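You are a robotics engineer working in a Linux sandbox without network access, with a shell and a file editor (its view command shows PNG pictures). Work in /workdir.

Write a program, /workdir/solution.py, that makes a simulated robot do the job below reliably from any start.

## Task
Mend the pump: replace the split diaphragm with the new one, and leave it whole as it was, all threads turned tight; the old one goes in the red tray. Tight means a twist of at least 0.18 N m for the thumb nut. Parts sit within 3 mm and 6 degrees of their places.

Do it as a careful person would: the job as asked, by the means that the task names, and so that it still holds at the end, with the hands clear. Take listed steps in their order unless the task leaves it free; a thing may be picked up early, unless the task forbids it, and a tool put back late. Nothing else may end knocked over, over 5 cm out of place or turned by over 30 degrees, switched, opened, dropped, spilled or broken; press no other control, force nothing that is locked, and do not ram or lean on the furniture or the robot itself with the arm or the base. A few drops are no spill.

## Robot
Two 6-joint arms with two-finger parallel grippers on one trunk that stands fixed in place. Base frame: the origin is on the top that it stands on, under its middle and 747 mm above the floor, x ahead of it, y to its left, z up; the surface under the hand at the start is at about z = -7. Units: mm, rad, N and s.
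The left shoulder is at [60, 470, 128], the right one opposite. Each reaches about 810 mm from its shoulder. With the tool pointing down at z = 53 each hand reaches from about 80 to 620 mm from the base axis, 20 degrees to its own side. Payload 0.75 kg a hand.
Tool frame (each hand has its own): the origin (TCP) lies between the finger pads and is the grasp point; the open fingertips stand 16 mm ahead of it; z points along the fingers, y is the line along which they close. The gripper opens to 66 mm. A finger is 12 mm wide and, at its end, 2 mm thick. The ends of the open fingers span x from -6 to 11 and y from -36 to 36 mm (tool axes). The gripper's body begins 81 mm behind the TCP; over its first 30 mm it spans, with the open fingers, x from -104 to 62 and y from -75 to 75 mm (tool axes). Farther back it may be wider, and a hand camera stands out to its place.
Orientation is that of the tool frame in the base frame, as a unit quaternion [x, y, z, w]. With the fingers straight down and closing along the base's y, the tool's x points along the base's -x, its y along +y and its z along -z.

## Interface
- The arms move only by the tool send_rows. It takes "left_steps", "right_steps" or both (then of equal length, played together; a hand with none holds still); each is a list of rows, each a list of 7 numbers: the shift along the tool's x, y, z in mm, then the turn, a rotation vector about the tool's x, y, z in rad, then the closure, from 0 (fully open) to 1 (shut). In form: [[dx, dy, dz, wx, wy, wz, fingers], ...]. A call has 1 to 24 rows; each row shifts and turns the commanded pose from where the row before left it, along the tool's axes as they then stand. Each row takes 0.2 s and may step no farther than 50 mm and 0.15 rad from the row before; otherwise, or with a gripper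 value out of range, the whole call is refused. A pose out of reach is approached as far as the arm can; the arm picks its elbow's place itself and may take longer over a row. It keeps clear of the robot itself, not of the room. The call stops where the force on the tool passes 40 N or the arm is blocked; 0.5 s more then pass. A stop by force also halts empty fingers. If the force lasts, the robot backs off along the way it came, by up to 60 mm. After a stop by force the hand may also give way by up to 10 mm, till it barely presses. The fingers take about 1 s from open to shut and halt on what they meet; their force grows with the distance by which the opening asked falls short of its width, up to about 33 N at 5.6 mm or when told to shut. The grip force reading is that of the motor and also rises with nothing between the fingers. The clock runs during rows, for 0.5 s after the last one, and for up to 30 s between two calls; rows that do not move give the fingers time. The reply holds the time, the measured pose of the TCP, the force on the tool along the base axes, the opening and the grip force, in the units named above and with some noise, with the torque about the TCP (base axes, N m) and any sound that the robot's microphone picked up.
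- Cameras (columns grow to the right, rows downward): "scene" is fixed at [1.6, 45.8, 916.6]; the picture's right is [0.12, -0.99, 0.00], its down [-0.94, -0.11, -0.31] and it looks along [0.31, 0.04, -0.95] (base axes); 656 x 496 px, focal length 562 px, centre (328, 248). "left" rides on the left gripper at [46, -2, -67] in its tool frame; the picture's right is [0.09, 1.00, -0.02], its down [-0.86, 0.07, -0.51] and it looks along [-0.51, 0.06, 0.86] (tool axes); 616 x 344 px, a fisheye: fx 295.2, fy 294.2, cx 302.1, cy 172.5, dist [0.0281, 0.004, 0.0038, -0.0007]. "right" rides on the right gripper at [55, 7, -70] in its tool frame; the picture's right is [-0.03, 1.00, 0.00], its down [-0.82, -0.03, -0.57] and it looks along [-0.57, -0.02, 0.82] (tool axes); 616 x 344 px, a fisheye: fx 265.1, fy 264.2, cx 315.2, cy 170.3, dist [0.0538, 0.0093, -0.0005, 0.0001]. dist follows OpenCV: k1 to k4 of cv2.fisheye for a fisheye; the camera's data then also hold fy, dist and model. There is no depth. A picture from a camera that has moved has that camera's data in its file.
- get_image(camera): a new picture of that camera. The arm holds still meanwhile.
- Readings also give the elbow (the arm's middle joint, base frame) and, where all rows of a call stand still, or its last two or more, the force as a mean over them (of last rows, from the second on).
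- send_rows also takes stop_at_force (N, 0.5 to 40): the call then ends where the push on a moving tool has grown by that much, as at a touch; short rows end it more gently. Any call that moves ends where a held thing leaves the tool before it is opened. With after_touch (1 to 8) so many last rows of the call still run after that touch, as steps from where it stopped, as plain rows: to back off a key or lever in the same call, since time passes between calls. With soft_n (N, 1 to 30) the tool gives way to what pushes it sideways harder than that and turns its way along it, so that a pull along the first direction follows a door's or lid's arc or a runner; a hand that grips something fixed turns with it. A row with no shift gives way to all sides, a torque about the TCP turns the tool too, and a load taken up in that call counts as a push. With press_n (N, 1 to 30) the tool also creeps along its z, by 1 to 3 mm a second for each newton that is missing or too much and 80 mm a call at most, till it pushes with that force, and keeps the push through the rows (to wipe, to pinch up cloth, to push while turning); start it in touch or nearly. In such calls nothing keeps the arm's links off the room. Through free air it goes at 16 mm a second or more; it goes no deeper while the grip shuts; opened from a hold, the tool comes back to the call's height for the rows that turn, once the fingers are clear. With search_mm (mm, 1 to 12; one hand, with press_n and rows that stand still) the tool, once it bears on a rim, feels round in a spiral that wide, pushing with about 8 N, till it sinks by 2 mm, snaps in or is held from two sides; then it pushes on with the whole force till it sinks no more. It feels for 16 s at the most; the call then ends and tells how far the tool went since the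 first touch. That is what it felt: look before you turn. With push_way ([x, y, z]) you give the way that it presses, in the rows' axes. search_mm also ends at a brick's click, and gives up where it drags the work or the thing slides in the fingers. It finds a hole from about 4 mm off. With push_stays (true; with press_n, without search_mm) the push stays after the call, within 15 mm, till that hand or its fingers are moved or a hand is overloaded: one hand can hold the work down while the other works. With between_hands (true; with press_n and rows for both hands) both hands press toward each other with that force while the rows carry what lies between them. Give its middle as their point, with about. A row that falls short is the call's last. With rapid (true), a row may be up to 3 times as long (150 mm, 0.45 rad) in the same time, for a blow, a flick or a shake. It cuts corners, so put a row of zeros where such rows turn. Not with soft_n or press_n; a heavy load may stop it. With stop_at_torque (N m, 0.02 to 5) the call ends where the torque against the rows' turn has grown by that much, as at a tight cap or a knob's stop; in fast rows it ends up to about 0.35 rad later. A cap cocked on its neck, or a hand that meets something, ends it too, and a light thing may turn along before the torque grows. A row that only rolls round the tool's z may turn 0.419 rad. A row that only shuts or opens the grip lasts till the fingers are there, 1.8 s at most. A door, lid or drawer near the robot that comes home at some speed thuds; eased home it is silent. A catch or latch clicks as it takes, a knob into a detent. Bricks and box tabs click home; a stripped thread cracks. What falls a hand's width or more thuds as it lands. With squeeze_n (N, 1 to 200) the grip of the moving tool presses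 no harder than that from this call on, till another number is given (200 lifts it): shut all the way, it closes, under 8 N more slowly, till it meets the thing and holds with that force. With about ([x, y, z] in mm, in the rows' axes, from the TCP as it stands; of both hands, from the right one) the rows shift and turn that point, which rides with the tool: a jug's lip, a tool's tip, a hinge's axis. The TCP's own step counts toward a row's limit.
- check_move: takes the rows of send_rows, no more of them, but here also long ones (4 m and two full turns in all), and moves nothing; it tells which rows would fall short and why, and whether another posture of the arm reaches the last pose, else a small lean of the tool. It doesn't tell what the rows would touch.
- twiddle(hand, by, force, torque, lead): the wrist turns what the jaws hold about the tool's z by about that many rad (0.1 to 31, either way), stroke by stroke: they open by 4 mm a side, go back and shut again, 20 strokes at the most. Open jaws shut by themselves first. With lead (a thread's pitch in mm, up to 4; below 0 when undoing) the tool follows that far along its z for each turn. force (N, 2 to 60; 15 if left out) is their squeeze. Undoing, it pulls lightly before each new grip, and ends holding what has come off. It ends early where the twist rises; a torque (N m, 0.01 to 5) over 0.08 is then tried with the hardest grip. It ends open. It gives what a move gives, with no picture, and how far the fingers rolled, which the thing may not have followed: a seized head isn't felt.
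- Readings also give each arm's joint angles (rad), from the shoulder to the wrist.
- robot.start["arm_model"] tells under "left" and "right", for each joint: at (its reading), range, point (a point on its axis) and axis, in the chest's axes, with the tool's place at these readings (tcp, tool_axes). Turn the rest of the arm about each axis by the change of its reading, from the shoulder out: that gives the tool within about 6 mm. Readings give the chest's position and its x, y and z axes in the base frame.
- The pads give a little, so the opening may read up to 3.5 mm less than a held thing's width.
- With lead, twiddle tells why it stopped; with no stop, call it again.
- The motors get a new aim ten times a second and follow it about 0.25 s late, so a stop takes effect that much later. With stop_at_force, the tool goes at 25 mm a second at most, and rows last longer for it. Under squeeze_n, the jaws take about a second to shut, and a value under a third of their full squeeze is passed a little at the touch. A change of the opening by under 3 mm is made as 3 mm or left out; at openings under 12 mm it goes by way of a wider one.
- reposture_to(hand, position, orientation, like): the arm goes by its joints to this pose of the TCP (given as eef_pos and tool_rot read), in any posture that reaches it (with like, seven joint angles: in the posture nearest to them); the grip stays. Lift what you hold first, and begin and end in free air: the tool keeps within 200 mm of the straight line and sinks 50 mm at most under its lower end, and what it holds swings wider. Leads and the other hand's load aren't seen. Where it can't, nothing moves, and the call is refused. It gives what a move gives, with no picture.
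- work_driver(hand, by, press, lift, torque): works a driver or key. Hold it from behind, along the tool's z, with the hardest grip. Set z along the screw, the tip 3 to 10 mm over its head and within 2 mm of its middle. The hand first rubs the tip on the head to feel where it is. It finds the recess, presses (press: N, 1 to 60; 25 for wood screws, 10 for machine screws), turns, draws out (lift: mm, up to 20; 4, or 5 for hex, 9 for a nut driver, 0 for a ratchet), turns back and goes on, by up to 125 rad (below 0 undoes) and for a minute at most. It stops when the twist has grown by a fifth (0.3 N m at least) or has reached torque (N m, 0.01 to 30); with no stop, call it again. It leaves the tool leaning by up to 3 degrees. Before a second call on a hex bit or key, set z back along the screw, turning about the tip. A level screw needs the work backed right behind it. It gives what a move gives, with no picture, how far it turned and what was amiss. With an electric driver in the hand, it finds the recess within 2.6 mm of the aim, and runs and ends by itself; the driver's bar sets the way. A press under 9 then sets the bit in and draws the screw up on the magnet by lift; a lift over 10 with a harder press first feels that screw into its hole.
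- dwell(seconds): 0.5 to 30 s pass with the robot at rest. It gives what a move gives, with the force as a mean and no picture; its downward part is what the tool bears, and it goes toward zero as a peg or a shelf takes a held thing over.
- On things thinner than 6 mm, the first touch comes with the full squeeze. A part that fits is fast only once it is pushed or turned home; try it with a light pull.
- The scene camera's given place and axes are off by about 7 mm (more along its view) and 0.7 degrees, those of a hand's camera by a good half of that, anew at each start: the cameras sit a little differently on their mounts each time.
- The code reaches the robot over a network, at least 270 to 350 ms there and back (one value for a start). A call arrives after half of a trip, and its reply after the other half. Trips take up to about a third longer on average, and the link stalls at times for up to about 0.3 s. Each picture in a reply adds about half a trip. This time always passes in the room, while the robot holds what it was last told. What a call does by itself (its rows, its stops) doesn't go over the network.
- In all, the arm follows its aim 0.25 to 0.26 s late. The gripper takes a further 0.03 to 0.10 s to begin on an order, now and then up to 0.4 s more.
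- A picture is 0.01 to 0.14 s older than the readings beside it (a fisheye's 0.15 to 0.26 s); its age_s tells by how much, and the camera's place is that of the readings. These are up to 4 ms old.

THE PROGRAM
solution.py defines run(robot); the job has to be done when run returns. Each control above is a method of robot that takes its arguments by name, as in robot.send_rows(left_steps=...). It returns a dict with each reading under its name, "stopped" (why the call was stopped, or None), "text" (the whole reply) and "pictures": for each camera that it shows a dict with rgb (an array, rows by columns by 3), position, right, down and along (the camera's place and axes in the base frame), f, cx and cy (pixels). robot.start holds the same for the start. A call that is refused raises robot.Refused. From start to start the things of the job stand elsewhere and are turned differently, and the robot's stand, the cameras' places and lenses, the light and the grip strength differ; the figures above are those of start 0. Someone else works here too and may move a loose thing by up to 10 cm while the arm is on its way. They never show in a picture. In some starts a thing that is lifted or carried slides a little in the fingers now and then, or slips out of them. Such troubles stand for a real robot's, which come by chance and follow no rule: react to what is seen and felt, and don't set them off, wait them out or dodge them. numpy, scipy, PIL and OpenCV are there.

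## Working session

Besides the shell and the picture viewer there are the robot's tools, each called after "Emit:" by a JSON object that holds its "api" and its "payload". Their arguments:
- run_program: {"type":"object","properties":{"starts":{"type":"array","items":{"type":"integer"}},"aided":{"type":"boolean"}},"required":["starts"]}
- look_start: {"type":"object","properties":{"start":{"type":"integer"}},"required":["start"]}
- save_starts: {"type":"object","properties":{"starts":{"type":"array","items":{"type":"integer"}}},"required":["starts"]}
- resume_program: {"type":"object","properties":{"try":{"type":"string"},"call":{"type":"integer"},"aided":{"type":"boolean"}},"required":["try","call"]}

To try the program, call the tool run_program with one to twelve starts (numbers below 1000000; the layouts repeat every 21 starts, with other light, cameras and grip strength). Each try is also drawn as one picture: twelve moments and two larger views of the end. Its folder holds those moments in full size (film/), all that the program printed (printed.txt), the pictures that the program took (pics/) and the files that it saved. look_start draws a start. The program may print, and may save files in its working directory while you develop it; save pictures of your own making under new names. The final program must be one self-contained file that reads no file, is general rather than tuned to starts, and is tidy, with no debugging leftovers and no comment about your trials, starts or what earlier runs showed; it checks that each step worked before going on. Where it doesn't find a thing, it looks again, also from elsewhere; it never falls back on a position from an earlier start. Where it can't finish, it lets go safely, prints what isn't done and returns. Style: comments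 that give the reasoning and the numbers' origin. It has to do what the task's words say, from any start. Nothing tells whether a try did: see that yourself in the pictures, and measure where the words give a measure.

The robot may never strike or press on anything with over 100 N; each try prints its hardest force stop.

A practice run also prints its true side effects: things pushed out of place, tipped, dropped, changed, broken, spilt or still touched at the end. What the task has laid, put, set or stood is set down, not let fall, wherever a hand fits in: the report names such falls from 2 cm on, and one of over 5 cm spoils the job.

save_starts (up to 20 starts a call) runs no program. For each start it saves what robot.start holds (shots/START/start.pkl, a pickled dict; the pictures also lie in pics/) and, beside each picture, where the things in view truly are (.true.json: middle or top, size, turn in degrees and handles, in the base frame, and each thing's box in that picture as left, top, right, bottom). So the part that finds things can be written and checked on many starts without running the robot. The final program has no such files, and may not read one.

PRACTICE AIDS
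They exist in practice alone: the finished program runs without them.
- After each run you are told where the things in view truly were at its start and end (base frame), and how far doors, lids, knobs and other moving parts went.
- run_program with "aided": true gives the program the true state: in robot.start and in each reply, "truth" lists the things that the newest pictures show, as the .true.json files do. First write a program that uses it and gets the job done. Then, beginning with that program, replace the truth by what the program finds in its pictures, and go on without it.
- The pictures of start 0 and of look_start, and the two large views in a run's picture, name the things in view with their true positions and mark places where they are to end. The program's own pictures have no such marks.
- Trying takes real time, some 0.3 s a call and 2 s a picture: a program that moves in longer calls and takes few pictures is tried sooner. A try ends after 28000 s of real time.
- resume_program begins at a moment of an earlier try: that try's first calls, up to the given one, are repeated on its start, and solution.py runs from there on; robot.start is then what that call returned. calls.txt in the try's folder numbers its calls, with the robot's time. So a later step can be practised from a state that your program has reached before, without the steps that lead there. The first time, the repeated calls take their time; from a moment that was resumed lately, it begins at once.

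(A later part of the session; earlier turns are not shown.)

Emit:
{"api": "run_program", "payload": {"starts": [441,444,445,446,448,450,453,454], "aided": true}}

```text
start 441: the program ran to its end; ended at 851 s after 406 calls; force stops 0; side effects: none; picture: runs/058_start441/film.png
truly, at the start (base frame, mm): air pump middle [225.0, 37.0, 27.0], turned -74.0 degrees; pump cover middle [226.0, 32.0, 27.0], turned -74.0 degrees; new diaphragm middle [301.0, 301.0, 4.0], turned 143.0 degrees; thumb nut middle [208.0, 93.0, 57.0], turned -32.0 degrees; thumb nut middle [244.0, -30.0, 58.0], turned -79.0 degrees; scrap top [379.0, -33.0, -3.0], turned 60.0 degrees; red tray middle [379.0, -33.0, 3.0], turned 60.0 degrees; spares board middle [410.0, 329.0, -3.0], turned -56.0 degrees; air pump leaflet middle [590.0, 83.0, 126.0], turned -101.0 degrees; teal t-shirt middle [295.0, -407.0, 28.0], its own corners (two of the hem, then the upper outer ends) [[305.0, -471.0, -6.0], [271.0, -411.0, -6.0], [329.0, -307.0, -6.0], [338.0, -393.0, -6.0]], the middle of its top edge [319.0, -397.0, 70.0], 17% lying open; orange towel middle [527.0, 546.0, 14.0], its own corners [[438.0, 576.0, -6.0], [459.0, 478.0, -6.0], [515.0, 425.0, -4.0], [633.0, 597.0, -6.0]], 23% lying open
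truly, at the end (base frame, mm): air pump middle [225.0, 37.0, 27.0], turned -75.0 degrees; pump cover middle [227.0, 32.0, 34.0], turned -75.0 degrees; new diaphragm middle [301.0, 301.0, 4.0], turned 143.0 degrees; thumb nut middle [309.0, 166.0, -1.0], turned 20.0 degrees; thumb nut middle [144.0, -77.0, -1.0], turned -177.0 degrees; scrap top [379.0, -33.0, -3.0], turned 60.0 degrees; teal t-shirt middle [295.0, -407.0, 28.0], its own corners (two of the hem, then the upper outer ends) [[305.0, -471.0, -6.0], [271.0, -411.0, -6.0], [329.0, -307.0, -6.0], [338.0, -393.0, -6.0]], the middle of its top edge [319.0, -397.0, 70.0], 17% lying open; orange towel middle [527.0, 546.0, 14.0], its own corners [[438.0, 576.0, -6.0], [459.0, 478.0, -6.0], [515.0, 425.0, -4.0], [633.0, 597.0, -6.0]], 23% lying open; spares board middle [410.0, 329.0, -3.0], turned -56.0 degrees; temple leaflet middle [153.0, -945.0, 126.0], turned -103.0 degrees; sponge filter leaflet middle [352.0, -992.0, 126.0], turned -103.0 degrees

start 444: the program ran to its end; ended at 921 s after 404 calls; force stops 0; side effects: none; picture: runs/058_start444/film.png
truly, at the start (base frame, mm): air pump middle [290.0, 70.0, 28.0], turned -164.0 degrees; pump cover middle [284.0, 69.0, 28.0], turned -164.0 degrees; new diaphragm middle [310.0, 224.0, 5.0], turned 176.0 degrees; thumb nut middle [346.0, 86.0, 58.0], turned -70.0 degrees; thumb nut middle [223.0, 51.0, 58.0], turned 131.0 degrees; scrap top [299.0, -142.0, -2.0], turned -5.0 degrees; red tray middle [299.0, -142.0, 4.0], turned -5.0 degrees; air pump leaflet middle [522.0, -106.0, 127.0], turned -105.0 degrees; spares board middle [503.0, 204.0, -2.0], turned 46.0 degrees; teal t-shirt middle [308.0, -492.0, 29.0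], its own corners (two of the hem, then the upper outer ends) [[321.0, -555.0, -5.0], [284.0, -497.0, -5.0], [340.0, -390.0, -5.0], [352.0, -476.0, -5.0]], the middle of its top edge [333.0, -480.0, 71.0], 17% lying open; orange towel middle [509.0, 469.0, 15.0], its own corners [[420.0, 495.0, -5.0], [443.0, 399.0, -5.0], [501.0, 348.0, -3.0], [614.0, 523.0, -5.0]], 23% lying open
truly, at the end (base frame, mm): air pump middle [289.0, 73.0, 28.0], turned -161.0 degrees; magnet arm middle [323.0, 138.0, 1.0], turned -168.0 degrees; pump cover middle [368.0, 304.0, 17.0], turned 150.0 degrees; new diaphragm middle [310.0, 224.0, 5.0], turned 176.0 degrees; arm keeper middle [370.0, 208.0, 1.0], turned 121.0 degrees; thumb nut middle [240.0, 196.0, 0.0], turned -103.0 degrees; thumb nut middle [128.0, -22.0, 0.0], turned -2.0 degrees; split diaphragm middle [262.0, 60.0, 21.0], turned 159.0 degrees; scrap top [299.0, -142.0, -2.0], turned -5.0 degrees; teal t-shirt middle [308.0, -492.0, 29.0], its own corners (two of the hem, then the upper outer ends) [[321.0, -555.0, -5.0], [284.0, -497.0, -5.0], [340.0, -390.0, -5.0], [352.0, -476.0, -5.0]], the middle of its top edge [333.0, -480.0, 71.0], 17% lying open; orange towel middle [509.0, 469.0, 15.0], its own corners [[420.0, 495.0, -5.0], [443.0, 399.0, -5.0], [501.0, 348.0, -3.0], [614.0, 523.0, -5.0]], 23% lying open

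start 445: the program ran to its end; ended at 1104 s after 471 calls; force stops 0; side effects: none; picture: runs/058_start445/film.png
truly, at the start (base frame, mm): air pump middle [333.0, 75.0, 33.0], turned -81.0 degrees; pump cover middle [334.0, 68.0, 34.0], turned -81.0 degrees; new diaphragm middle [366.0, 321.0, 14.0], turned 157.0 degrees; thumb nut middle [323.0, 139.0, 67.0], turned 104.0 degrees; thumb nut middle [345.0, -3.0, 69.0], turned -66.0 degrees; scrap top [386.0, -107.0, -1.0], turned -65.0 degrees; red tray middle [386.0, -107.0, 6.0], turned -65.0 degrees; air pump leaflet middle [522.0, 223.0, 128.0], turned -81.0 degrees; spares board middle [309.0, 310.0, 0.0], turned -64.0 degrees; teal t-shirt middle [446.0, -388.0, 31.0], its own corners (two of the hem, then the upper outer ends) [[482.0, -443.0, -3.0], [426.0, -402.0, -3.0], [437.0, -282.0, -3.0], [480.0, -357.0, -3.0]], the middle of its top edge [464.0, -369.0, 72.0], 17% lying open
truly, at the end (base frame, mm): air pump middle [330.0, 71.0, 33.0], turned -81.0 degrees; magnet arm middle [302.0, 69.0, 17.0], turned -84.0 degrees; pump cover middle [267.0, 46.0, 21.0], turned -84.0 degrees; new diaphragm middle [366.0, 321.0, 14.0], turned 157.0 degrees; arm keeper middle [235.0, 212.0, 3.0], turned -150.0 degrees; thumb nut middle [201.0, 160.0, 3.0], turned -53.0 degrees; thumb nut middle [262.0, -94.0, 3.0], turned 179.0 degrees; split diaphragm middle [345.0, 43.0, 18.0], turned 90.0 degrees; scrap top [386.0, -107.0, -1.0], turned -65.0 degrees; orange towel middle [270.0, 577.0, 17.0], its own corners [[177.0, 568.0, -3.0], [235.0, 487.0, -4.0], [308.0, 462.0, -2.0], [346.0, 667.0, -4.0]], 23% lying open; teal t-shirt middle [446.0, -388.0, 31.0], its own corners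 (two of the hem, then the upper outer ends) [[482.0, -443.0, -3.0], [426.0, -402.0, -3.0], [437.0, -282.0, -3.0], [480.0, -357.0, -3.0]], the middle of its top edge [464.0, -369.0, 72.0], 17% lying open; spares board middle [309.0, 310.0, 0.0], turned -64.0 degrees

start 446: the program ran to its end; ended at 1165 s after 513 calls; force stops 0; side effects: ap worn was dropped, not set down; picture: runs/058_start446/film.png
truly, at the start (base frame, mm): air pump middle [341.0, 102.0, 32.0], turned -87.0 degrees; pump cover middle [341.0, 96.0, 32.0], turned -87.0 degrees; new diaphragm middle [243.0, 258.0, 18.0], turned -120.0 degrees; thumb nut middle [338.0, 159.0, 62.0], turned 1.0 degrees; thumb nut middle [345.0, 33.0, 61.0], turned -87.0 degrees; scrap top [310.0, -89.0, 2.0], turned -39.0 degrees; red tray middle [310.0, -89.0, 9.0], turned -39.0 degrees; air pump leaflet middle [547.0, 4.0, 131.0], turned -69.0 degrees; spares board middle [225.0, 289.0, 3.0], turned -95.0 degrees; teal t-shirt middle [487.0, -431.0, 33.0], its own corners (two of the hem, then the upper outer ends) [[523.0, -485.0, 0.0], [467.0, -445.0, 0.0], [477.0, -325.0, 0.0], [521.0, -400.0, -1.0]], the middle of its top edge [505.0, -412.0, 75.0], 17% lying open; orange towel middle [306.0, 533.0, 19.0], its own corners [[213.0, 524.0, -1.0], [271.0, 443.0, -1.0], [344.0, 418.0, 1.0], [382.0, 623.0, -1.0]], 23% lying open
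truly, at the end (base frame, mm): air pump middle [204.0, 51.0, 32.0], turned -46.0 degrees; magnet arm middle [339.0, 269.0, 5.0], turned -60.0 degrees; pump cover middle [71.0, 180.0, 21.0], turned -134.0 degrees; new diaphragm middle [243.0, 258.0, 18.0], turned -120.0 degrees; arm keeper middle [301.0, 220.0, 5.0], turned 120.0 degrees; thumb nut middle [247.0, 191.0, 5.0], turned 21.0 degrees; thumb nut middle [121.0, -51.0, 5.0], turned -14.0 degrees; split diaphragm middle [167.0, 27.0, 7.0], turned 101.0 degrees; scrap top [310.0, -89.0, 2.0], turned -39.0 degrees; orange towel middle [306.0, 533.0, 19.0], its own corners [[213.0, 524.0, -1.0], [271.0, 443.0, -1.0], [344.0, 418.0, 1.0], [382.0, 623.0, -1.0]], 23% lying open; teal t-shirt middle [487.0, -431.0, 33.0], its own corners (two of the hem, then the upper outer ends) [[523.0, -485.0, 0.0], [467.0, -445.0, 0.0], [477.0, -325.0, 0.0], [521.0, -400.0, -1.0]], the middle of its top edge [505.0, -412.0, 75.0], 17% lying open; spares board middle [225.0, 289.0, 3.0], turned -95.0 degrees

start 448: the program ran to its end; ended at 2245 s after 1079 calls; force stops 0; side effects: none; picture: runs/058_start448/film.png
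truly, at the start (base frame, mm): air pump middle [265.0, 68.0, 27.0], turned -103.0 degrees; pump cover middle [263.0, 62.0, 27.0], turned -103.0 degrees; new diaphragm middle [302.0, 238.0, 4.0], turned -36.0 degrees; thumb nut middle [278.0, 125.0, 57.0], turned -103.0 degrees; thumb nut middle [249.0, 0.0, 58.0], turned -40.0 degrees; scrap top [281.0, -104.0, -3.0], turned -86.0 degrees; air pump leaflet middle [467.0, -25.0, 126.0], turned -96.0 degrees; red tray middle [281.0, -104.0, 3.0], turned -86.0 degrees; spares board middle [204.0, 292.0, -3.0], turned -75.0 degrees; teal t-shirt middle [288.0, -443.0, 28.0], its own corners (two of the hem, then the upper outer ends) [[312.0, -503.0, -6.0], [266.0, -452.0, -6.0], [300.0, -337.0, -6.0], [328.0, -419.0, -6.0]], the middle of its top edge [310.0, -427.0, 70.0], 17% lying open; orange towel middle [306.0, 538.0, 14.0], its own corners [[213.0, 548.0, -6.0], [254.0, 458.0, -6.0], [321.0, 418.0, -4.0], [399.0, 612.0, -6.0]], 23% lying open
truly, at the end (base frame, mm): air pump middle [254.0, 46.0, 27.0], turned -100.0 degrees; magnet arm middle [256.0, 50.0, 26.0], turned -100.0 degrees; pump cover middle [177.0, 79.0, 16.0], turned -94.0 degrees; new diaphragm middle [255.0, 49.0, 25.0], turned -74.0 degrees; arm keeper middle [222.0, 90.0, 0.0], turned -99.0 degrees; thumb nut middle [161.0, 56.0, 45.0], turned 31.0 degrees; thumb nut middle [143.0, -67.0, -1.0], turned -15.0 degrees; split diaphragm middle [277.0, -99.0, 7.0], turned -71.0 degrees; scrap top [281.0, -104.0, -3.0], turned -86.0 degrees; orange towel middle [306.0, 538.0, 14.0], its own corners [[213.0, 548.0, -6.0], [254.0, 458.0, -6.0], [321.0, 418.0, -4.0], [399.0, 612.0, -6.0]], 23% lying open; teal t-shirt middle [288.0, -443.0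, 28.0], its own corners (two of the hem, then the upper outer ends) [[312.0, -503.0, -6.0], [266.0, -452.0, -6.0], [300.0, -337.0, -6.0], [328.0, -419.0, -6.0]], the middle of its top edge [310.0, -427.0, 70.0], 17% lying open; spares board middle [204.0, 292.0, -3.0], turned -75.0 degrees; temple leaflet middle [268.0, -999.0, 126.0], turned -91.0 degrees

start 450: the program ran to its end; ended at 1107 s after 460 calls; force stops 0; side effects: none; picture: runs/058_start450/film.png
truly, at the start (base frame, mm): air pump middle [159.0, 75.0, 36.0], turned -80.0 degrees; pump cover middle [160.0, 69.0, 36.0], turned -80.0 degrees; new diaphragm middle [195.0, 264.0, 18.0], turned 99.0 degrees; thumb nut middle [147.0, 140.0, 69.0], turned -80.0 degrees; thumb nut middle [172.0, -2.0, 70.0], turned -153.0 degrees; scrap top [257.0, -109.0, 1.0], turned 35.0 degrees; air pump leaflet middle [468.0, 150.0, 130.0], turned -78.0 degrees; red tray middle [257.0, -109.0, 8.0], turned 35.0 degrees; spares board middle [210.0, 258.0, 2.0], turned -104.0 degrees; orange towel middle [297.0, 515.0, 19.0], its own corners [[204.0, 517.0, -2.0], [252.0, 430.0, -2.0], [322.0, 397.0, 0.0], [383.0, 597.0, -2.0]], 23% lying open
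truly, at the end (base frame, mm): air pump middle [158.0, 76.0, 36.0], turned -80.0 degrees; magnet arm middle [50.0, 151.0, 2.0], turned -117.0 degrees; pump cover middle [246.0, 96.0, 30.0], turned -68.0 degrees; new diaphragm middle [195.0, 264.0, 18.0], turned 99.0 degrees; arm keeper middle [-79.0, 230.0, 5.0], turned 168.0 degrees; thumb nut middle [201.0, 135.0, 4.0], turned -6.0 degrees; thumb nut middle [171.0, -41.0, 4.0], turned -129.0 degrees; split diaphragm middle [200.0, -69.0, 8.0], turned 169.0 degrees; scrap top [257.0, -109.0, 1.0], turned 35.0 degrees; orange towel middle [297.0, 515.0, 19.0], its own corners [[204.0, 517.0, -2.0], [252.0, 430.0, -2.0], [322.0, 397.0, 0.0], [383.0, 597.0, -2.0]], 23% lying open; teal t-shirt middle [367.0, -463.0, 32.0], its own corners (two of the hem, then the upper outer ends) [[397.0, -521.0, -1.0], [346.0, -474.0, -1.0], [370.0, -357.0, -1.0], [405.0, -436.0, -2.0]], the middle of its top edge [388.0, -446.0, 74.0], 17% lying open; spares board middle [210.0, 258.0, 2.0], turned -104.0 degrees

start 453: the program ran to its end; ended at 2188 s after 1073 calls; force stops 0; side effects: none; picture: runs/058_start453/film.png
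truly, at the start (base frame, mm): air pump middle [269.0, 51.0, 38.0], turned -11.0 degrees; pump cover middle [275.0, 49.0, 38.0], turned -11.0 degrees; new diaphragm middle [265.0, 330.0, 20.0], turned -111.0 degrees; thumb nut middle [204.0, 63.0, 71.0], turned -11.0 degrees; thumb nut middle [346.0, 36.0, 72.0], turned -167.0 degrees; scrap top [237.0, -82.0, 4.0], turned -74.0 degrees; air pump leaflet middle [488.0, 203.0, 132.0], turned -94.0 degrees; red tray middle [237.0, -82.0, 11.0], turned -74.0 degrees; spares board middle [275.0, 359.0, 4.0], turned -115.0 degrees; teal t-shirt middle [324.0, -380.0, 35.0], its own corners (two of the hem, then the upper outer ends) [[346.0, -441.0, 1.0], [301.0, -389.0, 1.0], [340.0, -275.0, 1.0], [364.0, -358.0, 1.0]], the middle of its top edge [346.0, -366.0, 76.0], 17% lying open; orange towel middle [375.0, 599.0, 21.0], its own corners [[283.0, 612.0, 1.0], [321.0, 521.0, 0.0], [386.0, 479.0, 2.0], [470.0, 669.0, 0.0]], 23% lying open
truly, at the end (base frame, mm): air pump middle [265.0, 49.0, 38.0], turned -10.0 degrees; pump cover middle [271.0, 47.0, 38.0], turned -11.0 degrees; thumb nut middle [200.0, 61.0, 71.0], turned 71.0 degrees; thumb nut middle [343.0, 35.0, 71.0], turned 150.0 degrees; split diaphragm middle [241.0, -81.0, 16.0], turned -10.0 degrees; scrap top [237.0, -82.0, 4.0], turned -74.0 degrees; orange towel middle [375.0, 599.0, 21.0], its own corners [[283.0, 612.0, 1.0], [321.0, 521.0, 0.0], [386.0, 479.0, 2.0], [470.0, 669.0, 0.0]], 23% lying open; teal t-shirt middle [324.0, -380.0, 35.0], its own corners (two of the hem, then the upper outer ends) [[346.0, -441.0, 1.0], [301.0, -389.0, 1.0], [340.0, -275.0, 1.0], [364.0, -358.0, 1.0]], the middle of its top edge [346.0, -366.0, 76.0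], 17% lying open; spares board middle [275.0, 358.0, 4.0], turned -115.0 degrees; temple leaflet middle [285.0, -935.0, 132.0], turned -92.0 degrees; sponge filter leaflet middle [490.0, -944.0, 132.0], turned -92.0 degrees

start 454: the program ran to its end; ended at 1074 s after 483 calls; force stops 0; side effects: none; picture: runs/058_start454/film.png
truly, at the start (base frame, mm): air pump middle [211.0, 103.0, 35.0], turned -76.0 degrees; pump cover middle [212.0, 98.0, 35.0], turned -76.0 degrees; new diaphragm middle [310.0, 295.0, 19.0], turned 6.0 degrees; thumb nut middle [196.0, 163.0, 67.0], turned 70.0 degrees; thumb nut middle [228.0, 33.0, 66.0], turned -76.0 degrees; scrap top [300.0, -113.0, 3.0], turned 20.0 degrees; red tray middle [300.0, -113.0, 10.0], turned 20.0 degrees; air pump leaflet middle [517.0, -23.0, 132.0], turned -96.0 degrees; spares board middle [304.0, 318.0, 4.0], turned -105.0 degrees
truly, at the end (base frame, mm): air pump middle [211.0, 104.0, 35.0], turned -77.0 degrees; magnet arm middle [322.0, 215.0, 6.0], turned -41.0 degrees; pump cover middle [62.0, 146.0, 23.0], turned -60.0 degrees; new diaphragm middle [267.0, 230.0, 9.0], turned -150.0 degrees; arm keeper middle [208.0, 278.0, 7.0], turned 120.0 degrees; thumb nut middle [98.0, 228.0, 6.0], turned -74.0 degrees; thumb nut middle [108.0, -7.0, 6.0], turned -36.0 degrees; split diaphragm middle [306.0, -118.0, 14.0], turned -98.0 degrees; scrap top [300.0, -115.0, 3.0], turned 20.0 degrees; teal t-shirt middle [325.0, -433.0, 34.0], its own corners (two of the hem, then the upper outer ends) [[345.0, -494.0, 1.0], [301.0, -440.0, 1.0], [343.0, -328.0, 1.0], [365.0, -411.0, 0.0]], the middle of its top edge [347.0, -418.0, 76.0], 17% lying open; orange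 towel middle [403.0, 545.0, 20.0], its own corners [[311.0, 561.0, 0.0], [346.0, 468.0, 0.0], [410.0, 424.0, 2.0], [500.0, 613.0, 0.0]], 23% lying open; spares board middle [304.0, 318.0, 4.0], turned -105.0 degrees; temple leaflet middle [270.0, -986.0, 132.0], turned -94.0 degrees
```

```bash
cd /workdir && cat dev/s.sh dev/l.sh; for d in runs/058_*; do echo == $d; grep -hE "DROP|FAILED|Could not|Halt" $d/out.txt | cut -c1-190; done
```

```text
#!/bin/bash
# summary of a run
for d in /workdir/runs/$1*; do echo "== $d"; grep -E "## |FAILED|# (team|tight|sunk|down)|heard" $d/out.txt | sed -E 's/ F \[.*(\[.heard)/ \1/' | cut -c1-150; done
#!/bin/bash
# log lines lo..hi of a run
awk -v a=$2 -v b=$3 '$1>=a && $1<=b' /workdir/runs/$1/out.txt | grep -vE "${4:-  miss|# gap|settle}" | sed -E 's/ tilt 0 yaw.*//; s/ tilt 0.0//; s/ s [01]\.[0-9]+//; s/ in table //; s/..stops so far.*//' | cut -c1-165
== runs/058_start441
295 # DROP far nut True from [141. -72.  81.] pump [  88. -113.   93.] -> [([-104.0, 117.0, 4.0], 0), ([88.0, -105.0, 4.0], 0)]
296 # FAILED the far nut slipped out of the fingers
324 # DROP cover True from [223.  35.  74.] pump [ 0.  1. 84.] -> [([5.0, 4.0, 39.0], 5)]
325 # FAILED the cover slipped out of the fingers
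350 # FAILED the pump's works are not to be seen
360 # FAILED the pump's works are not to be seen
376 # FAILED the pump's works are not to be seen
388 # FAILED the pump's works are not to be seen
400 # FAILED the pump's works are not to be seen
== runs/058_start444
299 # DROP lever True from [277.  67.  73.] pump [ 9. -4. 85.] -> [([-3.0, -66.0, 8.0], 90)]
300 # FAILED the lever slipped out of the fingers
339 # DROP old diaphragm True from [289.  69.  70.] pump [-4. -1. 82.] -> [([24.0, -1.0, 27.0], 70), ([24.0, -2.0, 28.0], 70)]
340 # FAILED the old diaphragm slipped out of the fingers
351 # FAILED the left hand can't get at the old diaphragm
362 # FAILED the left hand can't get at the old diaphragm
373 # FAILED the left hand can't get at the old diaphragm
384 # FAILED the left hand can't get at the old diaphragm
395 # FAILED the left hand can't get at the old diaphragm
== runs/058_start445
257 # DROP cover True from [258.  48.  81.] pump [  5. -70.  79.] -> [([8.0, -65.0, 24.0], 0)]
258 # FAILED the cover slipped out of the fingers
321 # DROP lever True from [328.  71.  85.] pump [-8. -1. 83.] -> [([-12.0, -26.0, 20.0], 90)]
322 # FAILED the lever slipped out of the fingers
363 # DROP old diaphragm True from [342.  25.  95.] pump [37.  6. 93.] -> [([15.0, 12.0, 21.0], 135)]
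364 # FAILED the old diaphragm slipped out of the fingers
375 # FAILED the left hand can't get at the old diaphragm
389 # FAILED the old diaphragm has moved
401 # FAILED the left hand can't get at the old diaphragm
415 # FAILED the old diaphragm has moved
438 # FAILED something is in the way of the right hand
451 # FAILED the left hand can't get at the old diaphragm
462 # FAILED the left hand can't get at the old diaphragm
== runs/058_start446
390 # DROP old diaphragm True from [210.  53. 107.] pump [ -9.  -3. 115.] -> [([-20.0, -52.0, 8.0], 135)]
391 # FAILED the old diaphragm slipped out of the fingers
408 # FAILED the old diaphragm is not where it was
429 # FAILED the fingers have missed the old diaphragm
444 # FAILED the old diaphragm has moved
459 # FAILED the old diaphragm has moved
474 # FAILED the old diaphragm has moved
489 # FAILED the old diaphragm has moved
504 # FAILED the old diaphragm has moved
== runs/058_start448
156 # DROP near nut True from [262. 123.  82.] pump [-65. -13.  92.] -> [([64.0, 2.0, 63.0], 0), ([-64.0, -11.0, 64.0], 25)]
157 # FAILED the near nut slipped out of the fingers
276 # DROP far nut True from [245.  -2.  74.] pump [68. -0. 84.] -> [([-64.0, -11.0, 64.0], 24), ([63.0, 3.0, 67.0], 0)]
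277 # FAILED the far nut slipped out of the fingers
344 # DROP cover True from [174.  94.  91.] pump [-32. -92. 102.] -> [([-16.0, -82.0, 21.0], 0)]
345 # FAILED the cover slipped out of the fingers
380 # DROP keeper True from [246.  83. 103.] pump [-42. -16. 115.] -> [([-42.0, -40.0, 5.0], 0)]
381 # FAILED the keeper slipped out of the fingers
521 # DROP lever False from [147.  99.  75.] pump [ -39. -118.   85.] -> [([-62.0, -194.0, 2.0], 175)]
522 # FAILED the lever slipped out of the fingers
530 # FAILED the right hand can't get at the lever
620 # FAILED the right hand can't get at the lever
751 # FAILED the left hand can't get at the lever
881 # FAILED the left hand can't get at the lever
1002 # FAILED the right hand can't get at the keeper
1024 # FAILED the right hand can't get at the keeper
1031 # FAILED the right hand can't get at the keeper
1044 # FAILED the right hand can't get at the keeper
1057 # FAILED the right hand can't get at the keeper
== runs/058_start450
126 # DROP near nut True from [186. 121.  90.] pump [-44.  34.  86.] -> [([-55.0, 46.0, 14.0], 136), ([72.0, 1.0, 72.0], 0)]
127 # FAILED the near nut slipped out of the fingers
217 # DROP far nut True from [166.  -9.  87.] pump [72. -4. 84.] -> [([81.0, -7.0, 76.0], 42), ([-55.0, 48.0, 12.0], 150)]
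218 # FAILED the far nut slipped out of the fingers
247 # DROP cover True from [221.  77. 107.] pump [  1.  60. 103.] -> [([-14.0, 92.0, 32.0], 14)]
248 # FAILED the cover slipped out of the fingers
293 # DROP keeper True from [142. 143. 108.] pump [-70.  -3. 103.] -> [([-197.0, -206.0, 7.0], 180)]
294 # FAILED the keeper slipped out of the fingers
334 # DROP lever True from [150. 100.  86.] pump [-29.  -2.  82.] -> [([-98.0, -93.0, 4.0], 175)]
335 # FAILED the lever slipped out of the fingers
375 # DROP old diaphragm True from [214. -24.  94.] pump [96. 37. 90.] -> [([145.0, 18.0, 10.0], 135)]
376 # FAILED the old diaphragm slipped out of the fingers
390 # FAILED the old diaphragm is not where it was
402 # FAILED the left hand can't get at the old diaphragm
414 # FAILED the left hand can't get at the old diaphragm
426 # FAILED the left hand can't get at the old diaphragm
438 # FAILED the left hand can't get at the old diaphragm
450 # FAILED the left hand can't get at the old diaphragm
== runs/058_start453
362 # DROP keeper True from [142.  88.  93.] pump [-128.   11.   89.] -> [([-135.0, -79.0, 8.0], 0)]
363 # FAILED the keeper slipped out of the fingers
403 # DROP lever True from [292. 166.  84.] pump [ -3. 106.  80.] -> [([29.0, 77.0, 8.0], 0)]
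404 # FAILED the lever slipped out of the fingers
441 # DROP old diaphragm True from [262.  55.  88.] pump [-11.  -1.  84.] -> [([-10.0, -8.0, 37.0], 0)]
442 # FAILED the old diaphragm slipped out of the fingers
495 # DROP new diaphragm False from [267. 285.  37.] pump [-33. 218.  36.] -> [([-31.0, 226.0, 13.0], 0)]
496 # FAILED the new diaphragm slipped out of the fingers
591 # DROP keeper False from [128.   1.  26.] pump [-129.  -63.   25.] -> [([-141.0, -65.0, 8.0], 0)]
592 # FAILED the keeper slipped out of the fingers
649 # DROP cover False from [225. 197.  55.] pump [-63. 129.  53.] -> [([-62.0, 125.0, 27.0], 0)]
650 # FAILED the cover slipped out of the fingers
708 # FAILED the near nut has moved
736 # DROP near nut False from [273. 220.  89.] pump [-21. 157.  84.] -> []
737 # FAILED the near nut slipped out of the fingers
908 # DROP far nut False from [113. 128.  22.] pump [-159.   42.   22.] -> [([-167.0, 41.0, 8.0], 0), ([-71.0, -5.0, 72.0], 180)]
909 # FAILED the far nut slipped out of the fingers
== runs/058_start454
377 # DROP new diaphragm False from [285. 224.  47.] pump [-107.   99.   49.] -> [([-96.0, 72.0, 9.0], 134), ([-96.0, 72.0, 10.0], 134)]
378 # FAILED the new diaphragm slipped out of the fingers
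394 # FAILED the fingers have missed the new diaphragm
419 # FAILED the fingers have missed the new diaphragm
441 # FAILED the fingers have missed the new diaphragm
458 # FAILED the fingers have missed the new diaphragm
474 # FAILED the fingers have missed the new diaphragm
```

```bash
cd /workdir && for d in runs/0[345]*; do grep -q "DROP\|# TIP" $d/out.txt 2>/dev/null && continue; grep -H "slipped out" $d/out.txt 2>/dev/null | sed 's/runs.//; s/.out.txt//' ; done | cut -c1-100; for n in 04{0..9} 05{0..7}; do echo -n "$n:$(ls -d runs/${n}_* | wc -l)/$(grep -l 'is mended' runs/${n}_*/printed.txt 2>/dev/null | wc -l) "; done; cat src/30_parts.py
```

```text
042_start3:294 # FAILED the keeper slipped out of the fingers
045_start9:471 # FAILED the cover slipped out of the fingers
057_start421:632 # FAILED the far nut slipped out of the fingers
057_start429:175 # FAILED the near nut slipped out of the fingers
040:1/0 041:1/1 042:6/3 043:2/0 044:3/1 045:6/4 046:1/0 047:3/0 048:1/0 049:1/0 050:6/4 051:0/0 052:6/6 053:1/0 054:8/6 055:1/0 056:1/1 057:12/9 # ---------------------------------------------------------------- the things, in mm at size 1
# Measured from hand-camera pictures. The pump's x runs from its nozzle to its coil.

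STUD_X, STUD_TOP, DECK, ROOF = 68.0, 72.0, 12.0, 61.0
FEET = np.array([61.0, 22.0])      # how far out they stand
PITCH, THREAD = 1.0, 6.2           # of the studs: rise per turn, and the length that a nut engages
STUDS = {"near nut": -STUD_X, "far nut": STUD_X}

COVER = Shape([box(-80, 80, -28.6, 28.6, 0, 49, "cover"), box(-75.5, 75.5, -29, 29, 5.5, 42.5, "wood")]
              + [disc(x, 0, 3.7, 48.9, 49.05, "black") for x in STUDS.values()]
              + [box(x - 1.25, x + 1.25, -18, 18, 49, 49.4, "vent") for x in range(-36, 37, 8)], 3.0)
NUT = Shape([disc(0, 0, 12.55, 3, 13, "brass"), disc(0, 0, 7.5, 0, 3, "brass"),
             disc(0, 0, 3.3, 12.9, 13.05, "hole"), disc(0, 0, 3.3, -0.06, -0.05, "hole")])
CHASSIS = Shape([box(37.7, 60.1, -9.3, 9.3, DECK, 48.9, "copper"), box(40, 57.7, -19.85, 19.85, DECK, 46, "iron"),
                 box(-24.9, 6.6, -15.75, 15.75, DECK, 22, "blue"), disc(-9, 0, 11, 22, 27.8, "blue"),
                 disc(-13.5, 0, 3, 27.7, 28, "white"), disc(-4.5, 0, 3, 27.7, 28, "white"),
                 box(-79, 79, -29, 29, 4, DECK, "cream"), box(-92, -79, -3, 3, 5, 11, "blue", False),
                 disc(-45, 0, 6.4, DECK, 34, "cream"), disc(-45, 0, 3.0, 34, 52.4, "steel")]
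                + [disc(x, 0, 4.5, DECK, 56.1, "cream") for x in STUDS.values()]
                + [disc(x, 0, 2.7, 56.1, 71, "steel") for x in STUDS.values()], 2.5)
KEEPER = Shape([disc(0, 0, 8, 0, 13.5, "red")])
LEVER = Shape([box(29, 41.9, -7.9, 7.9, 0, 13.7, "cover"), box(-44.5, 29, -7.9, 7.9, 0, 8, "white"),
               disc(0, 0, 3.9, 7.9, 8.05, "hole"), disc(-36, 0, 3.9, 7.9, 8.05, "hole")])
OLD, NEW = (Shape([disc(0, 0, 14.4, 0, 10.4, paint), disc(0, 0, 2.9, 10.4, 22, paint)])
            for paint in ("worn", "rubber"))
TRAY = Shape([box(-55, 55, -45, 45, 0, 4, "red", False)]
             + [box(x - 3, x + 3, -47, 47, 0, 21, "red") for x in (-54, 54)]
             + [box(-57, 57, y - 3, y + 3, 0, 21, "red") for y in (-44, 44)], 4.0)
# The leaflet is an A3 sheet that leans back at 62 degrees from its foot; here a flight of steps.
LEAFLET = Shape([box(-215, 215, 0.53 * z, 195, 0, z + 30, "cream") for z in range(0, 270, 30)])
WALL = Shape([box(0, 999, -999, 999, 0, 1999, "iron")])
# The robot's pole, which leans back, and each arm's base plate and shoulder, in the base frame.
STAND = Shape([disc(0, 0, 52, 0, 60, "iron"), disc(0, 0, 38, 0, 115, "iron")]
              + [disc(15 - 0.3 * z, 0, 32, z, z + 100, "iron") for z in range(100, 600, 100)]
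              + [solid for y in (-470, 470) for solid in (box(-150, 165, y - 105, y + 105, 0, 15, "iron"),
                                                          disc(60, y, 80, 0, 170, "iron"))])


class Part(NamedTuple):
    shape: Shape
    seat: tuple                    # where its foot sits in the pump
    entry: float                   # the height of its foot when it meets what it goes over
    across: float                  # its width where it is gripped
    tips: float                    # how far above its foot the fingertips are then
    holes: tuple = (0,)            # where along its x it goes over pins; round parts have one

    @property
    def is_round(self):
        return len(self.holes) == 1


PARTS = {"old diaphragm": Part(OLD, (-9, 0, 22), 28.0, 5.8, 13.0),
         "new diaphragm": Part(NEW, (-9, 0, 22), 28.0, 5.8, 13.0),      # by the stem: its body squashes
         "lever": Part(LEVER, (-9, 0, 34), 52.4, 15.8, 2.0, (-36, 0)),
         "keeper": Part(KEEPER, (-45, 0, 42), 52.4, 16.0, 6.0),         # well above the lever, which is as wide
         "cover": Part(COVER, (0, 0, DECK), STUD_TOP - 46.2, 58.0, 33.0, (-STUD_X, STUD_X)),
         "pump": Part(CHASSIS, (0, 0, 0), 0.0, 58.0, 4.0, (-STUD_X, STUD_X)),
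         **{name: Part(NUT, (x, 0, ROOF), STUD_TOP, 25.0, 3.0) for name, x in STUDS.items()}}
PUSH_FITS = ("keeper", "old diaphragm", "new diaphragm")

# Patches of colour by which each thing is first found.
MARKS = {name: part.shape.solids[[0, 2, 3] if name == "lever" else [0]] for name, part in PARTS.items()}
MARKS.update({"pump": CHASSIS.solids[:3], "tray": [box(-55, 55, -45, 45, 0, 14, "red")],
              "leaflet": [box(x - 40, x + 40, 23, 41, 20, 61, "cover") for x in (-152, 48, 150)]})

# One finger's outline in the tool frame, y counted outward from the gripping face.
FINGER = np.array([(-19.1, 4.83, -31.8), (-1.6, 0, 16.1), (8.3, 0, 16.1), (8.3, 1.8, 16.1),
                   (15.85, 18.4, -21.8)])
FINGER_ROOT = np.array([(23, 23, -30), (23, 90, -30), (-24, 90, -66), (-26, 6, -60)])
TIP = 16.0
# The hand as balls (x, y, z, radius) in the tool frame, for keeping clear of things.
FINGER_BALLS = np.array([(0.5, 2, 12.5, 3.5), (6, 2, 12.5, 3.5), (-1.5, 4, 4, 4.5), (6.5, 4, 4, 4.5),
                         (-4, 7, -7, 6), (7.5, 7, -7, 6), (-8, 11, -21, 9), (8, 11, -21, 9),
                         (-15, 15, -43, 14), (15, 15, -43, 14)])
BODY_BALLS = np.array([(x, y, -77, 19) for x in (-6, 14) for y in (-62, -38, -13, 13, 38, 62)]
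                      + [(-6, 0, -110, 36), (-52, 0, -122, 22), (-73, 0, -115, 30), (-96, 0, -108, 28),
                         (0, 0, -155, 32), (0, 0, -200, 36)])
FOREARM = np.array([(back, 34) for back in range(45, 300, 45)])     # from the wrist back; radius
WRIST = -1 - len(FOREARM)                                           # its place among an arm's balls

ls: cannot access 'runs/051_*': No such file or directory
```

```bash
cd /workdir && bash dev/l.sh 058_start446 391 460 "  miss|# gap|settle|move|call|^[0-9]+ (left|right)" | head -90; bash dev/l.sh 058_start450 376 403 "  miss|# gap|settle|move|call|^[0-9]+ (left|right)" | head -50
```

```text
391 846.1s l open<go 2 [204.9  58.7 131.5] F [ 0.6  0.  -3.6] Mz -0.05 w 0.0   
391 # FAILED the old diaphragm slipped out of the fingers
393 850.7s l open<looks_at 2 [183.2  83.1 184.5] F [-0.3  0.2 -3.7] Mz -0.01 w 65.5   
394 854.0s l go<views 12 [222.9  44.9 120. ] F [-4.1 10.1 -3.6] Mz -0.01 w 65.5   
396 857.1s l go<views 9 [210.1  76.9 116.7] F [ 3.7 -8.6  1. ] Mz -0.04 w 65.5   
398 860.5s l go<views 10 [245.1  70.4 120.8] F [-2.8  5.2 -1.6] Mz 0.01 w 65.5   
399    see pump 0.92 |u| 0.4 at [218.2  48.7  -1. ] yaw -46.3 | err [10.3  1.7  0.3]
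399    see pump 0.77 |u| 1.2 at [217.9  48.4  -1. ] yaw -46.3 | err [10.1  1.5  0.3]
399    see pump 0.77 |u| 1.9 at [218.1  48.7  -1. ] yaw -46.4 | err [10.2  1.7  0.3]
399 # search 0.74 [181.8  32.9] 133.4
399 # search 0.4 [223.8  12.9] 133.4
399 # search 0.39 [171.8  90.9] 133.4
399    see old diaphragm 0.23 |u| 0.7 at [212.2  54.8  19.6] yaw -46.4 in pump [-9. -0. 22.] | err [46.2 27.8 22.9] tilt 135 yaw 99.0
399    see old diaphragm 0.24 |u| 0.7 at [212.2  54.8  19.6] yaw -46.4 in pump [-9. -0. 22.] | err [46.2 27.8 22.9] tilt 135 yaw 99.0
399    see old diaphragm 0.50 |u| 1.0 at [212.2  54.8  19.6] yaw -46.4 in pump [-9. -0. 22.] | err [46.2 27.8 22.9] tilt 135 yaw 99.0
399    see old diaphragm 0.25 |u| 1.4 at [212.2  54.8  22.4] yaw -46.4 in pump [-9. -0. 25.] | err [46.2 27.8 25.7] tilt 135 yaw 99.0
399    see old diaphragm 0.18 |u| 1.1 at [212.2  54.8  22.4] yaw -46.4 in pump [-9. -0. 25.] | err [46.2 27.8 25.7] tilt 135 yaw 99.0
399    see old diaphragm 0.34 |u| 0.6 at [212.2  54.8  22.4] yaw -46.4 in pump [-9. -0. 25.] | err [46.2 27.8 25.7] tilt 135 yaw 99.0
399    see old diaphragm 0.25 |u| 1.2 at [212.2  54.8  25.2] yaw -46.4 in pump [-9. -0. 28.] | err [46.2 27.8 28.5] tilt 135 yaw 99.0
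399    see old diaphragm 0.21 |u| 1.6 at [212.2  54.8  25.2] yaw -46.4 in pump [-9. -0. 28.] | err [46.2 27.8 28.5] tilt 135 yaw 99.0
399    see old diaphragm 0.41 |u| 0.5 at [212.2  54.8  25.2] yaw -46.4 in pump [-9. -0. 28.] | err [46.2 27.8 28.5] tilt 135 yaw 99.0
399 # on pins old diaphragm 0.65 [-8.9 -3.   0. ]
399 # search 0.74 [181.8  32.9] 133.4
399    see old diaphragm 0.96 |u| 1.0 at [178.2  33.6  11.3] yaw 133.4 | err [12.2  6.6 14.6] tilt 135 yaw 99.0
399    see old diaphragm 1.26 |u| 1.2 at [176.9  33.7   8.7] yaw 133.4 | err [10.9  6.7 12. ] tilt 135 yaw 99.0
399    see old diaphragm 1.15 |u| 0.3 at [176.9  33.7   8.6] yaw 133.4 | err [10.9  6.7 11.9] tilt 135 yaw 99.0
399 # examine old diaphragm 0 1.12
400 867.5s l go<rest 24 [318.  496.6 204.6] F [7.2 0.8 1.1] Mz 0.01 w 65.5   
401 869.5s l go<rest 6 [260.3 581.4 218.6] F [5.  3.1 2. ] Mz -0.05 w 65.5   
402 873.8s r go<views 17 [327.8 -94.3 148. ] F [-5.7 -7.9 -3.5] Mz -0.04 w 66.0   
403 # search 0.85 [318. -88.] -38.0
404 876.8s r open<reach_for 2 [327.8 -94.3 148. ] F [-5.1 -5.7 -3.4] Mz 0.0 w 21.1   
405 879.2s r go<reach_for 8 [177.9  35.1 100.9] F [-0.6 -4.5 -0.4] Mz 0.01 w 21.1   
406    see old diaphragm 0.40 |u| 0.5 at [176.9  33.7   8.6] yaw 133.4 | err [10.9  6.7 11.9] tilt 135 yaw 99.0
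406    see old diaphragm 0.66 |u| 3.5 at [178.1  47.4  -1. ] yaw 133.4 | err [12.1 20.4  2.3] tilt 135 yaw 99.0
406 # search 0.68 [170.9  33.7] 133.4
406    see old diaphragm 0.36 |u| 3.2 at [170.9  33.7  -1. ] yaw 133.4 | err [4.9 6.7 2.3] tilt 135 yaw 99.0
406 # search 0.26 [60.9 31.7] 133.4
406    see old diaphragm 0.22 |u| 3.1 at [60.9 31.7 -1. ] yaw 133.4 | err [-105.1    4.7    2.3] tilt 135 yaw 99.0
406 # search 0.22 [264.9 -42.3] 133.4
406    see old diaphragm 0.69 |u| 3.4 at [272.8 -53.2  -0.8] yaw 133.4 | err [106.8 -80.2   2.5] tilt 135 yaw 99.0
408    see old diaphragm 0.41 |u| 1.6 at [178.1  47.4  -1. ] yaw 133.4 | err [12.1 20.4  2.3] tilt 135 yaw 99.0
408    see old diaphragm 0.54 |u| 0.3 at [179.   48.2  -1. ] yaw 133.4 | err [13.  21.2  2.3] tilt 135 yaw 99.0
408 # search 0.63 [168.1  35.4] 133.4
408    see old diaphragm 0.42 |u| 2.0 at [168.1  35.4  -1. ] yaw 133.4 | err [2.1 8.4 2.3] tilt 135 yaw 99.0
408 # search 0.53 [70.1 67.4] 133.4
408    see old diaphragm 0.05 |u| 0.2 at [70.1 67.4 -1. ] yaw 133.4 | err [-95.9  40.4   2.3] tilt 135 yaw 99.0
408 # search 0.32 [118.1  55.4] 133.4
408    see old diaphragm 0.00 |u| 0.0 at [118.1  55.4  -1. ] yaw 133.4 | err [-47.9  28.4   2.3] tilt 135 yaw 99.0
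408 # FAILED the old diaphragm is not where it was
410 891.1s r go<rest 22 [ 259.1 -578.6  233.8] F [ 4.9 -1.9  2.1] Mz -0.04 w 21.1   
411 895.7s l go<views 18 [211.1  72.  109.4] F [-1.5  5.1 -0.3] Mz 0.03 w 65.5   
413 899.0s l go<views 10 [198.6  38.  110.5] F [-1.5 11.3 -2.8] Mz -0.09 w 65.5   
415 901.8s l go<views 7 [178.   69.7 121.6] F [ 1.9 -8.1  0.8] Mz 0.13 w 65.5   
416    see pump 0.79 |u| 0.9 at [218.2  48.4  -1. ] yaw -46.3 | err [10.4  1.4  0.2]
416    see pump 0.80 |u| 1.6 at [218.2  48.4  -1. ] yaw -46.3 | err [10.4  1.5  0.3]
416    see pump 0.71 |u| 0.6 at [218.2  48.4  -0.9] yaw -46.3 | err [10.3  1.5  0.3]
416 # search 0.77 [174.4  40.4] 133.4
416 # search 0.51 [224.4  26.4] 133.4
416 # search 0.34 [260.4  32.4] 133.4
416    see old diaphragm 0.18 |u| 1.7 at [212.4  54.5  19.7] yaw -46.3 in pump [-9.  0. 22.] | err [46.4 27.5 23. ] tilt 135 yaw 99.0
416    see old diaphragm 0.63 |u| 2.8 at [213.1  52.2  19.6] yaw -46.2 tilt 3.9 in pump [-6.7 -1.2 22. ] | err [47.3 24.6 22.9] tilt 135 yaw 99.0
416    see old diaphragm 0.77 |u| 0.5 at [213.2  52.3  19.1] yaw -46.2 tilt 3.8 in pump [-6.7 -1.  21.4] | err [47.5 24.7 22.4] tilt 135 yaw 99.0
416    see old diaphragm 0.14 |u| 1.3 at [212.4  54.5  22.5] yaw -46.3 in pump [-9.  0. 25.] | err [46.4 27.5 25.8] tilt 135 yaw 99.0
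416    see old diaphragm 0.60 |u| 2.8 at [212.6  52.1  21.6] yaw -46.2 tilt 3.8 in pump [-7.  -1.6 24. ] | err [46.7 24.4 24.9] tilt 135 yaw 99.0
416    see old diaphragm 0.89 |u| 0.4 at [212.8  52.2  21.1] yaw -46.2 tilt 3.7 in pump [-7.  -1.4 23.6] | err [46.8 24.5 24.4] tilt 135 yaw 99.0
416    see old diaphragm 0.15 |u| 1.3 at [212.4  54.5  25.3] yaw -46.3 in pump [-9.  0. 28.] | err [46.4 27.5 28.6] tilt 135 yaw 99.0
416    see old diaphragm 0.08 |u| 0.9 at [212.4  54.5  25.3] yaw -46.3 in pump [-9.  0. 28.] | err [46.4 27.5 28.6] tilt 135 yaw 99.0
416    see old diaphragm 0.00 |u| 0.7 at [212.4  54.5  25.3] yaw -46.3 in pump [-9.  0. 28.] | err [46.4 27.5 28.6] tilt 135 yaw 99.0
416 # on pins old diaphragm 0.65 [-28.9 -31.8   0.1]
416 # search 0.77 [174.4  40.4] 133.4
416    see old diaphragm 0.83 |u| 0.9 at [173.3  37.6   8.1] yaw 133.4 | err [ 7.3 10.6 11.4] tilt 135 yaw 99.0
416    see old diaphragm 0.75 |u| 1.1 at [173.1  36.6   6.3] yaw 133.4 | err [7.1 9.6 9.6] tilt 135 yaw 99.0
416 # examine old diaphragm 0 0.68
416    see old diaphragm 0.90 |u| 1.0 at [173.5  37.5  15. ] yaw 136.8 tilt 31.7 | err [10.5 15.  16.7] tilt 135 yaw 99.0
416    see old diaphragm 0.71 |u| 1.0 at [173.7  38.1  16.4] yaw 136.9 tilt 32.5 | err [10.8 15.6 18.1] tilt 135 yaw 99.0
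416    see old diaphragm 1.03 |u| 0.7 at [175.   39.5  16.7] yaw 169.4 tilt 31.3 | err [10.  17.7 18.5] tilt 135 yaw 99.0
416    see old diaphragm 0.82 |u| 0.7 at [174.9  39.   15.5] yaw 169.5 tilt 30.4 | err [ 9.8 17.1 17.4] tilt 135 yaw 99.0
416    see old diaphragm 0.73 |u| 0.7 at [175.   39.1  15.5] yaw 169.6 tilt 29.9 | err [ 9.8 17.2 17.4] tilt 135 yaw 99.0
416    see old diaphragm 0.96 |u| 1.0 at [176.6  39.3  15.4] yaw -155.4 tilt 27.8 | err [ 8.8 16.7 17.5] tilt 135 yaw 99.0
416    see old diaphragm 0.73 |u| 0.5 at [176.8  39.7  15.9] yaw -154.6 tilt 27.4 | err [ 8.8 17.  18.1] tilt 135 yaw 99.0
416    see old diaphragm 0.83 |u| 1.6 at [176.7  38.2  13.3] yaw -112.5 tilt 41.6 | err [ 4.  12.9 14. ] tilt 135 yaw 99.0
416    see old diaphragm 1.00 |u| 1.2 at [177.2  39.1  14.4] yaw -85.0 tilt 29.2 | err [ 6.1 12.3 16.4] tilt 135 yaw 99.0
416    see old diaphragm 0.84 |u| 0.6 at [177.3  43.   17.3] yaw -44.7 tilt 30.7 | err [ 7.9 12.  19.1] tilt 135 yaw 99.0
416    see old diaphragm 0.96 |u| 0.8 at [174.9  42.2  16.4] yaw -10.6 tilt 26.3 | err [ 8.1 10.7 18.6] tilt 135 yaw 99.0
416    see old diaphragm 0.75 |u| 2.1 at [175.5  44.2  20. ] yaw -11.3 tilt 27.5 | err [ 8.4 12.5 22.2] tilt 135 yaw 99.0
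416    see old diaphragm 0.95 |u| 1.3 at [174.5  44.6  20. ] yaw 31.9 tilt 33.8 | err [12.7 13.6 21.5] tilt 135 yaw 99.0
416    see old diaphragm 0.77 |u| 0.5 at [174.2  43.4  18. ] yaw 32.5 tilt 33.6 | err [12.5 12.7 19.6] tilt 135 yaw 99.0
416    see old diaphragm 1.05 |u| 1.5 at [172.2  39.8  12.6] yaw 63.0 tilt 31.0 | err [11.1 10.7 14.4] tilt 135 yaw 99.0
416    see old diaphragm 1.01 |u| 1.7 at [173.3  38.5  13.3] yaw 96.3 tilt 22.4 | err [11.3 11.6 15.8] tilt 135 yaw 99.0
376 858.3s l open<go 2 [208.5 -19.8 122.6] F [-0.5  4.2  0.5] Mz -0.01 w 0.0   
376 # FAILED the old diaphragm slipped out of the fingers
378 862.7s l open<looks_at 2 [194.6  -9.4 183.4] F [ 0.1  1.4 -4.7] Mz -0.08 w 66.0   
379 865.2s l go<views 8 [163.2  75.9 131. ] F [ 2.2 -9.1  2.4] Mz -0.04 w 66.0   
381 869.5s l go<views 15 [169.1  88.8 131.3] F [ 3.4 -8.9  2.6] Mz -0.06 w 66.0   
383 874.0s l go<views 16 [143.3  93.8 139.7] F [ 1.1 -4.9  0.2] Mz -0.02 w 66.0   
384    see pump 0.81 |u| 0.5 at [157.5  71.3  -2. ] yaw -80.2 | err [-1.6  1.6 -0.1]
384    see pump 0.75 |u| 0.9 at [157.7  71.3  -2. ] yaw -80.2 | err [-1.4  1.6 -0.1]
384    see pump 0.76 |u| 1.1 at [157.7  71.2  -2. ] yaw -80.2 | err [-1.4  1.5 -0.1]
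384 # search 0.42 [148.2 130.6] 151.09
384 # search 0.37 [150.2  42.6] 151.09
384 # search 0.34 [176.2 156.6] 151.09
384    see old diaphragm 0.06 |u| 0.2 at [156.1  80.7  21.5] yaw -80.2 in pump [-9. -0. 22.] | err [-43.9 149.7  25.2] tilt 135 yaw 169.0
384    see old diaphragm 0.50 |u| 2.1 at [156.1  80.7  21.5] yaw -80.2 in pump [-9. -0. 22.] | err [-43.9 149.7  25.2] tilt 135 yaw 169.0
384    see old diaphragm 0.21 |u| 0.4 at [156.1  80.7  21.5] yaw -80.2 in pump [-9. -0. 22.] | err [-43.9 149.7  25.2] tilt 135 yaw 169.0
384    see old diaphragm 0.10 |u| 0.8 at [156.1  80.7  24.7] yaw -80.2 in pump [-9. -0. 25.] | err [-43.9 149.7  28.4] tilt 135 yaw 169.0
384    see old diaphragm 0.53 |u| 1.7 at [157.3  79.9  25.1] yaw -80.2 tilt 2.4 in pump [-8.1  1.  25.4] | err [-42.4 148.6  28.9] tilt 135 yaw 169.0
384    see old diaphragm 0.32 |u| 0.6 at [157.3  79.9  25.1] yaw -80.2 tilt 2.4 in pump [-8.1  1.  25.4] | err [-42.4 148.6  28.9] tilt 135 yaw 169.0
384    see old diaphragm 0.04 |u| 0.3 at [156.1  80.7  27.9] yaw -80.2 in pump [-9. -0. 28.] | err [-43.9 149.7  31.6] tilt 135 yaw 169.0
384    see old diaphragm 0.45 |u| 1.6 at [156.1  80.7  27.9] yaw -80.2 in pump [-9. -0. 28.] | err [-43.9 149.7  31.6] tilt 135 yaw 169.0
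384    see old diaphragm 0.04 |u| 0.6 at [156.1  80.7  27.9] yaw -80.2 in pump [-9. -0. 28.] | err [-43.9 149.7  31.6] tilt 135 yaw 169.0
384 # on pins old diaphragm 0.65 [97.5 36.9  0. ]
384 # search 0.42 [148.2 130.6] 151.09
384 # examine old diaphragm 0 0.65
384    see old diaphragm 0.75 |u| 1.3 at [145.4 133.9  21.5] yaw -30.6 tilt 37.8 | err [-58.6 196.9  22.8] tilt 135 yaw 169.0
384 # examine old diaphragm 0.6 0.65
384    see old diaphragm 0.88 |u| 1.6 at [143.6 126.1  28.5] yaw -169.4 tilt 91.1 | err [-58.6 206.6  20.3] tilt 135 yaw 169.0
384    see old diaphragm 0.75 |u| 0.6 at [154.8 133.6  25.4] yaw -69.1 tilt 90.3 | err [-56.1 198.4  17.3] tilt 135 yaw 169.0
384    see old diaphragm 0.91 |u| 3.0 at [144.9 142.8  31. ] yaw -25.7 tilt 76.7 | err [-60.  201.5  25.7] tilt 135 yaw 169.0
384    see old diaphragm 0.70 |u| 4.1 at [142.5 142.   33.1] yaw 111.6 tilt 97.2 | err [-46.7 215.3  23.6] tilt 135 yaw 169.0
384 # examine old diaphragm 1.57 0.65
384    see old diaphragm 0.82 |u| 3.0 at [137.  134.7  32.4] yaw 92.6 tilt 139.8 | err [-55.8 206.3  15.4] tilt 135 yaw 169.0
384    see old diaphragm 0.95 |u| 2.0 at [139.2 130.8  32.8] yaw 123.7 tilt 136.3 | err [-54.8 205.3  16.3] tilt 135 yaw 169.0
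384 # examine old diaphragm 2.3 0.65
384 # examine old diaphragm 3.14 0.65
384 # search 0.37 [150.2  42.6] 151.09
384 # examine old diaphragm 0 0.65
384 # examine old diaphragm 0.6 0.65
384    see old diaphragm 0.83 |u| 3.0 at [157.9  29.9  24.8] yaw -177.4 tilt 75.2 | err [-42.6 110.2  19.7] tilt 135 yaw 169.0
384    see old diaphragm 1.09 |u| 0.3 at [158.2  30.1  25.3] yaw -177.1 tilt 75.2 | err [-42.4 110.4  20.3] tilt 135 yaw 169.0
384    see old diaphragm 0.80 |u| 0.6 at [157.2  44.7  25.3] yaw -66.4 tilt 90.3 | err [-53.6 109.   17.2] tilt 135 yaw 169.0
384    see old diaphragm 1.07 |u| 2.5 at [155.7  42.   25.3] yaw 6.1 tilt 101.4 | err [-43.1  99.6  15. ] tilt 135 yaw 169.0
384 # examine old diaphragm 1.57 0.7
384    see old diaphragm 0.75 |u| 0.7 at [155.7  42.7  29.2] yaw -63.6 tilt 133.1 | err [-51.9 107.7  13.2] tilt 135 yaw 169.0
384    see old diaphragm 0.95 |u| 0.6 at [153.6  45.   29.1] yaw -28.6 tilt 128.8 | err [-50.7 106.   13.7] tilt 135 yaw 169.0
384    see old diaphragm 0.72 |u| 1.8 at [155.3  44.5  28. ] yaw 0.7 tilt 129.5 | err [-45.3 104.5  12.6] tilt 135 yaw 169.0
384    see old diaphragm 0.83 |u| 3.3 at [145.7  30.3  33.1] yaw 107.2 tilt 118.2 | err [-44.3 101.9  19.6] tilt 135 yaw 169.0
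384 # examine old diaphragm 2.3 0.7
384 # examine old diaphragm 3.14 0.7
385 885.5s l go<rest 18 [259.1 580.9 219.7] F [5.7 1.6 2.2] Mz 0.03 w 66.0   
```

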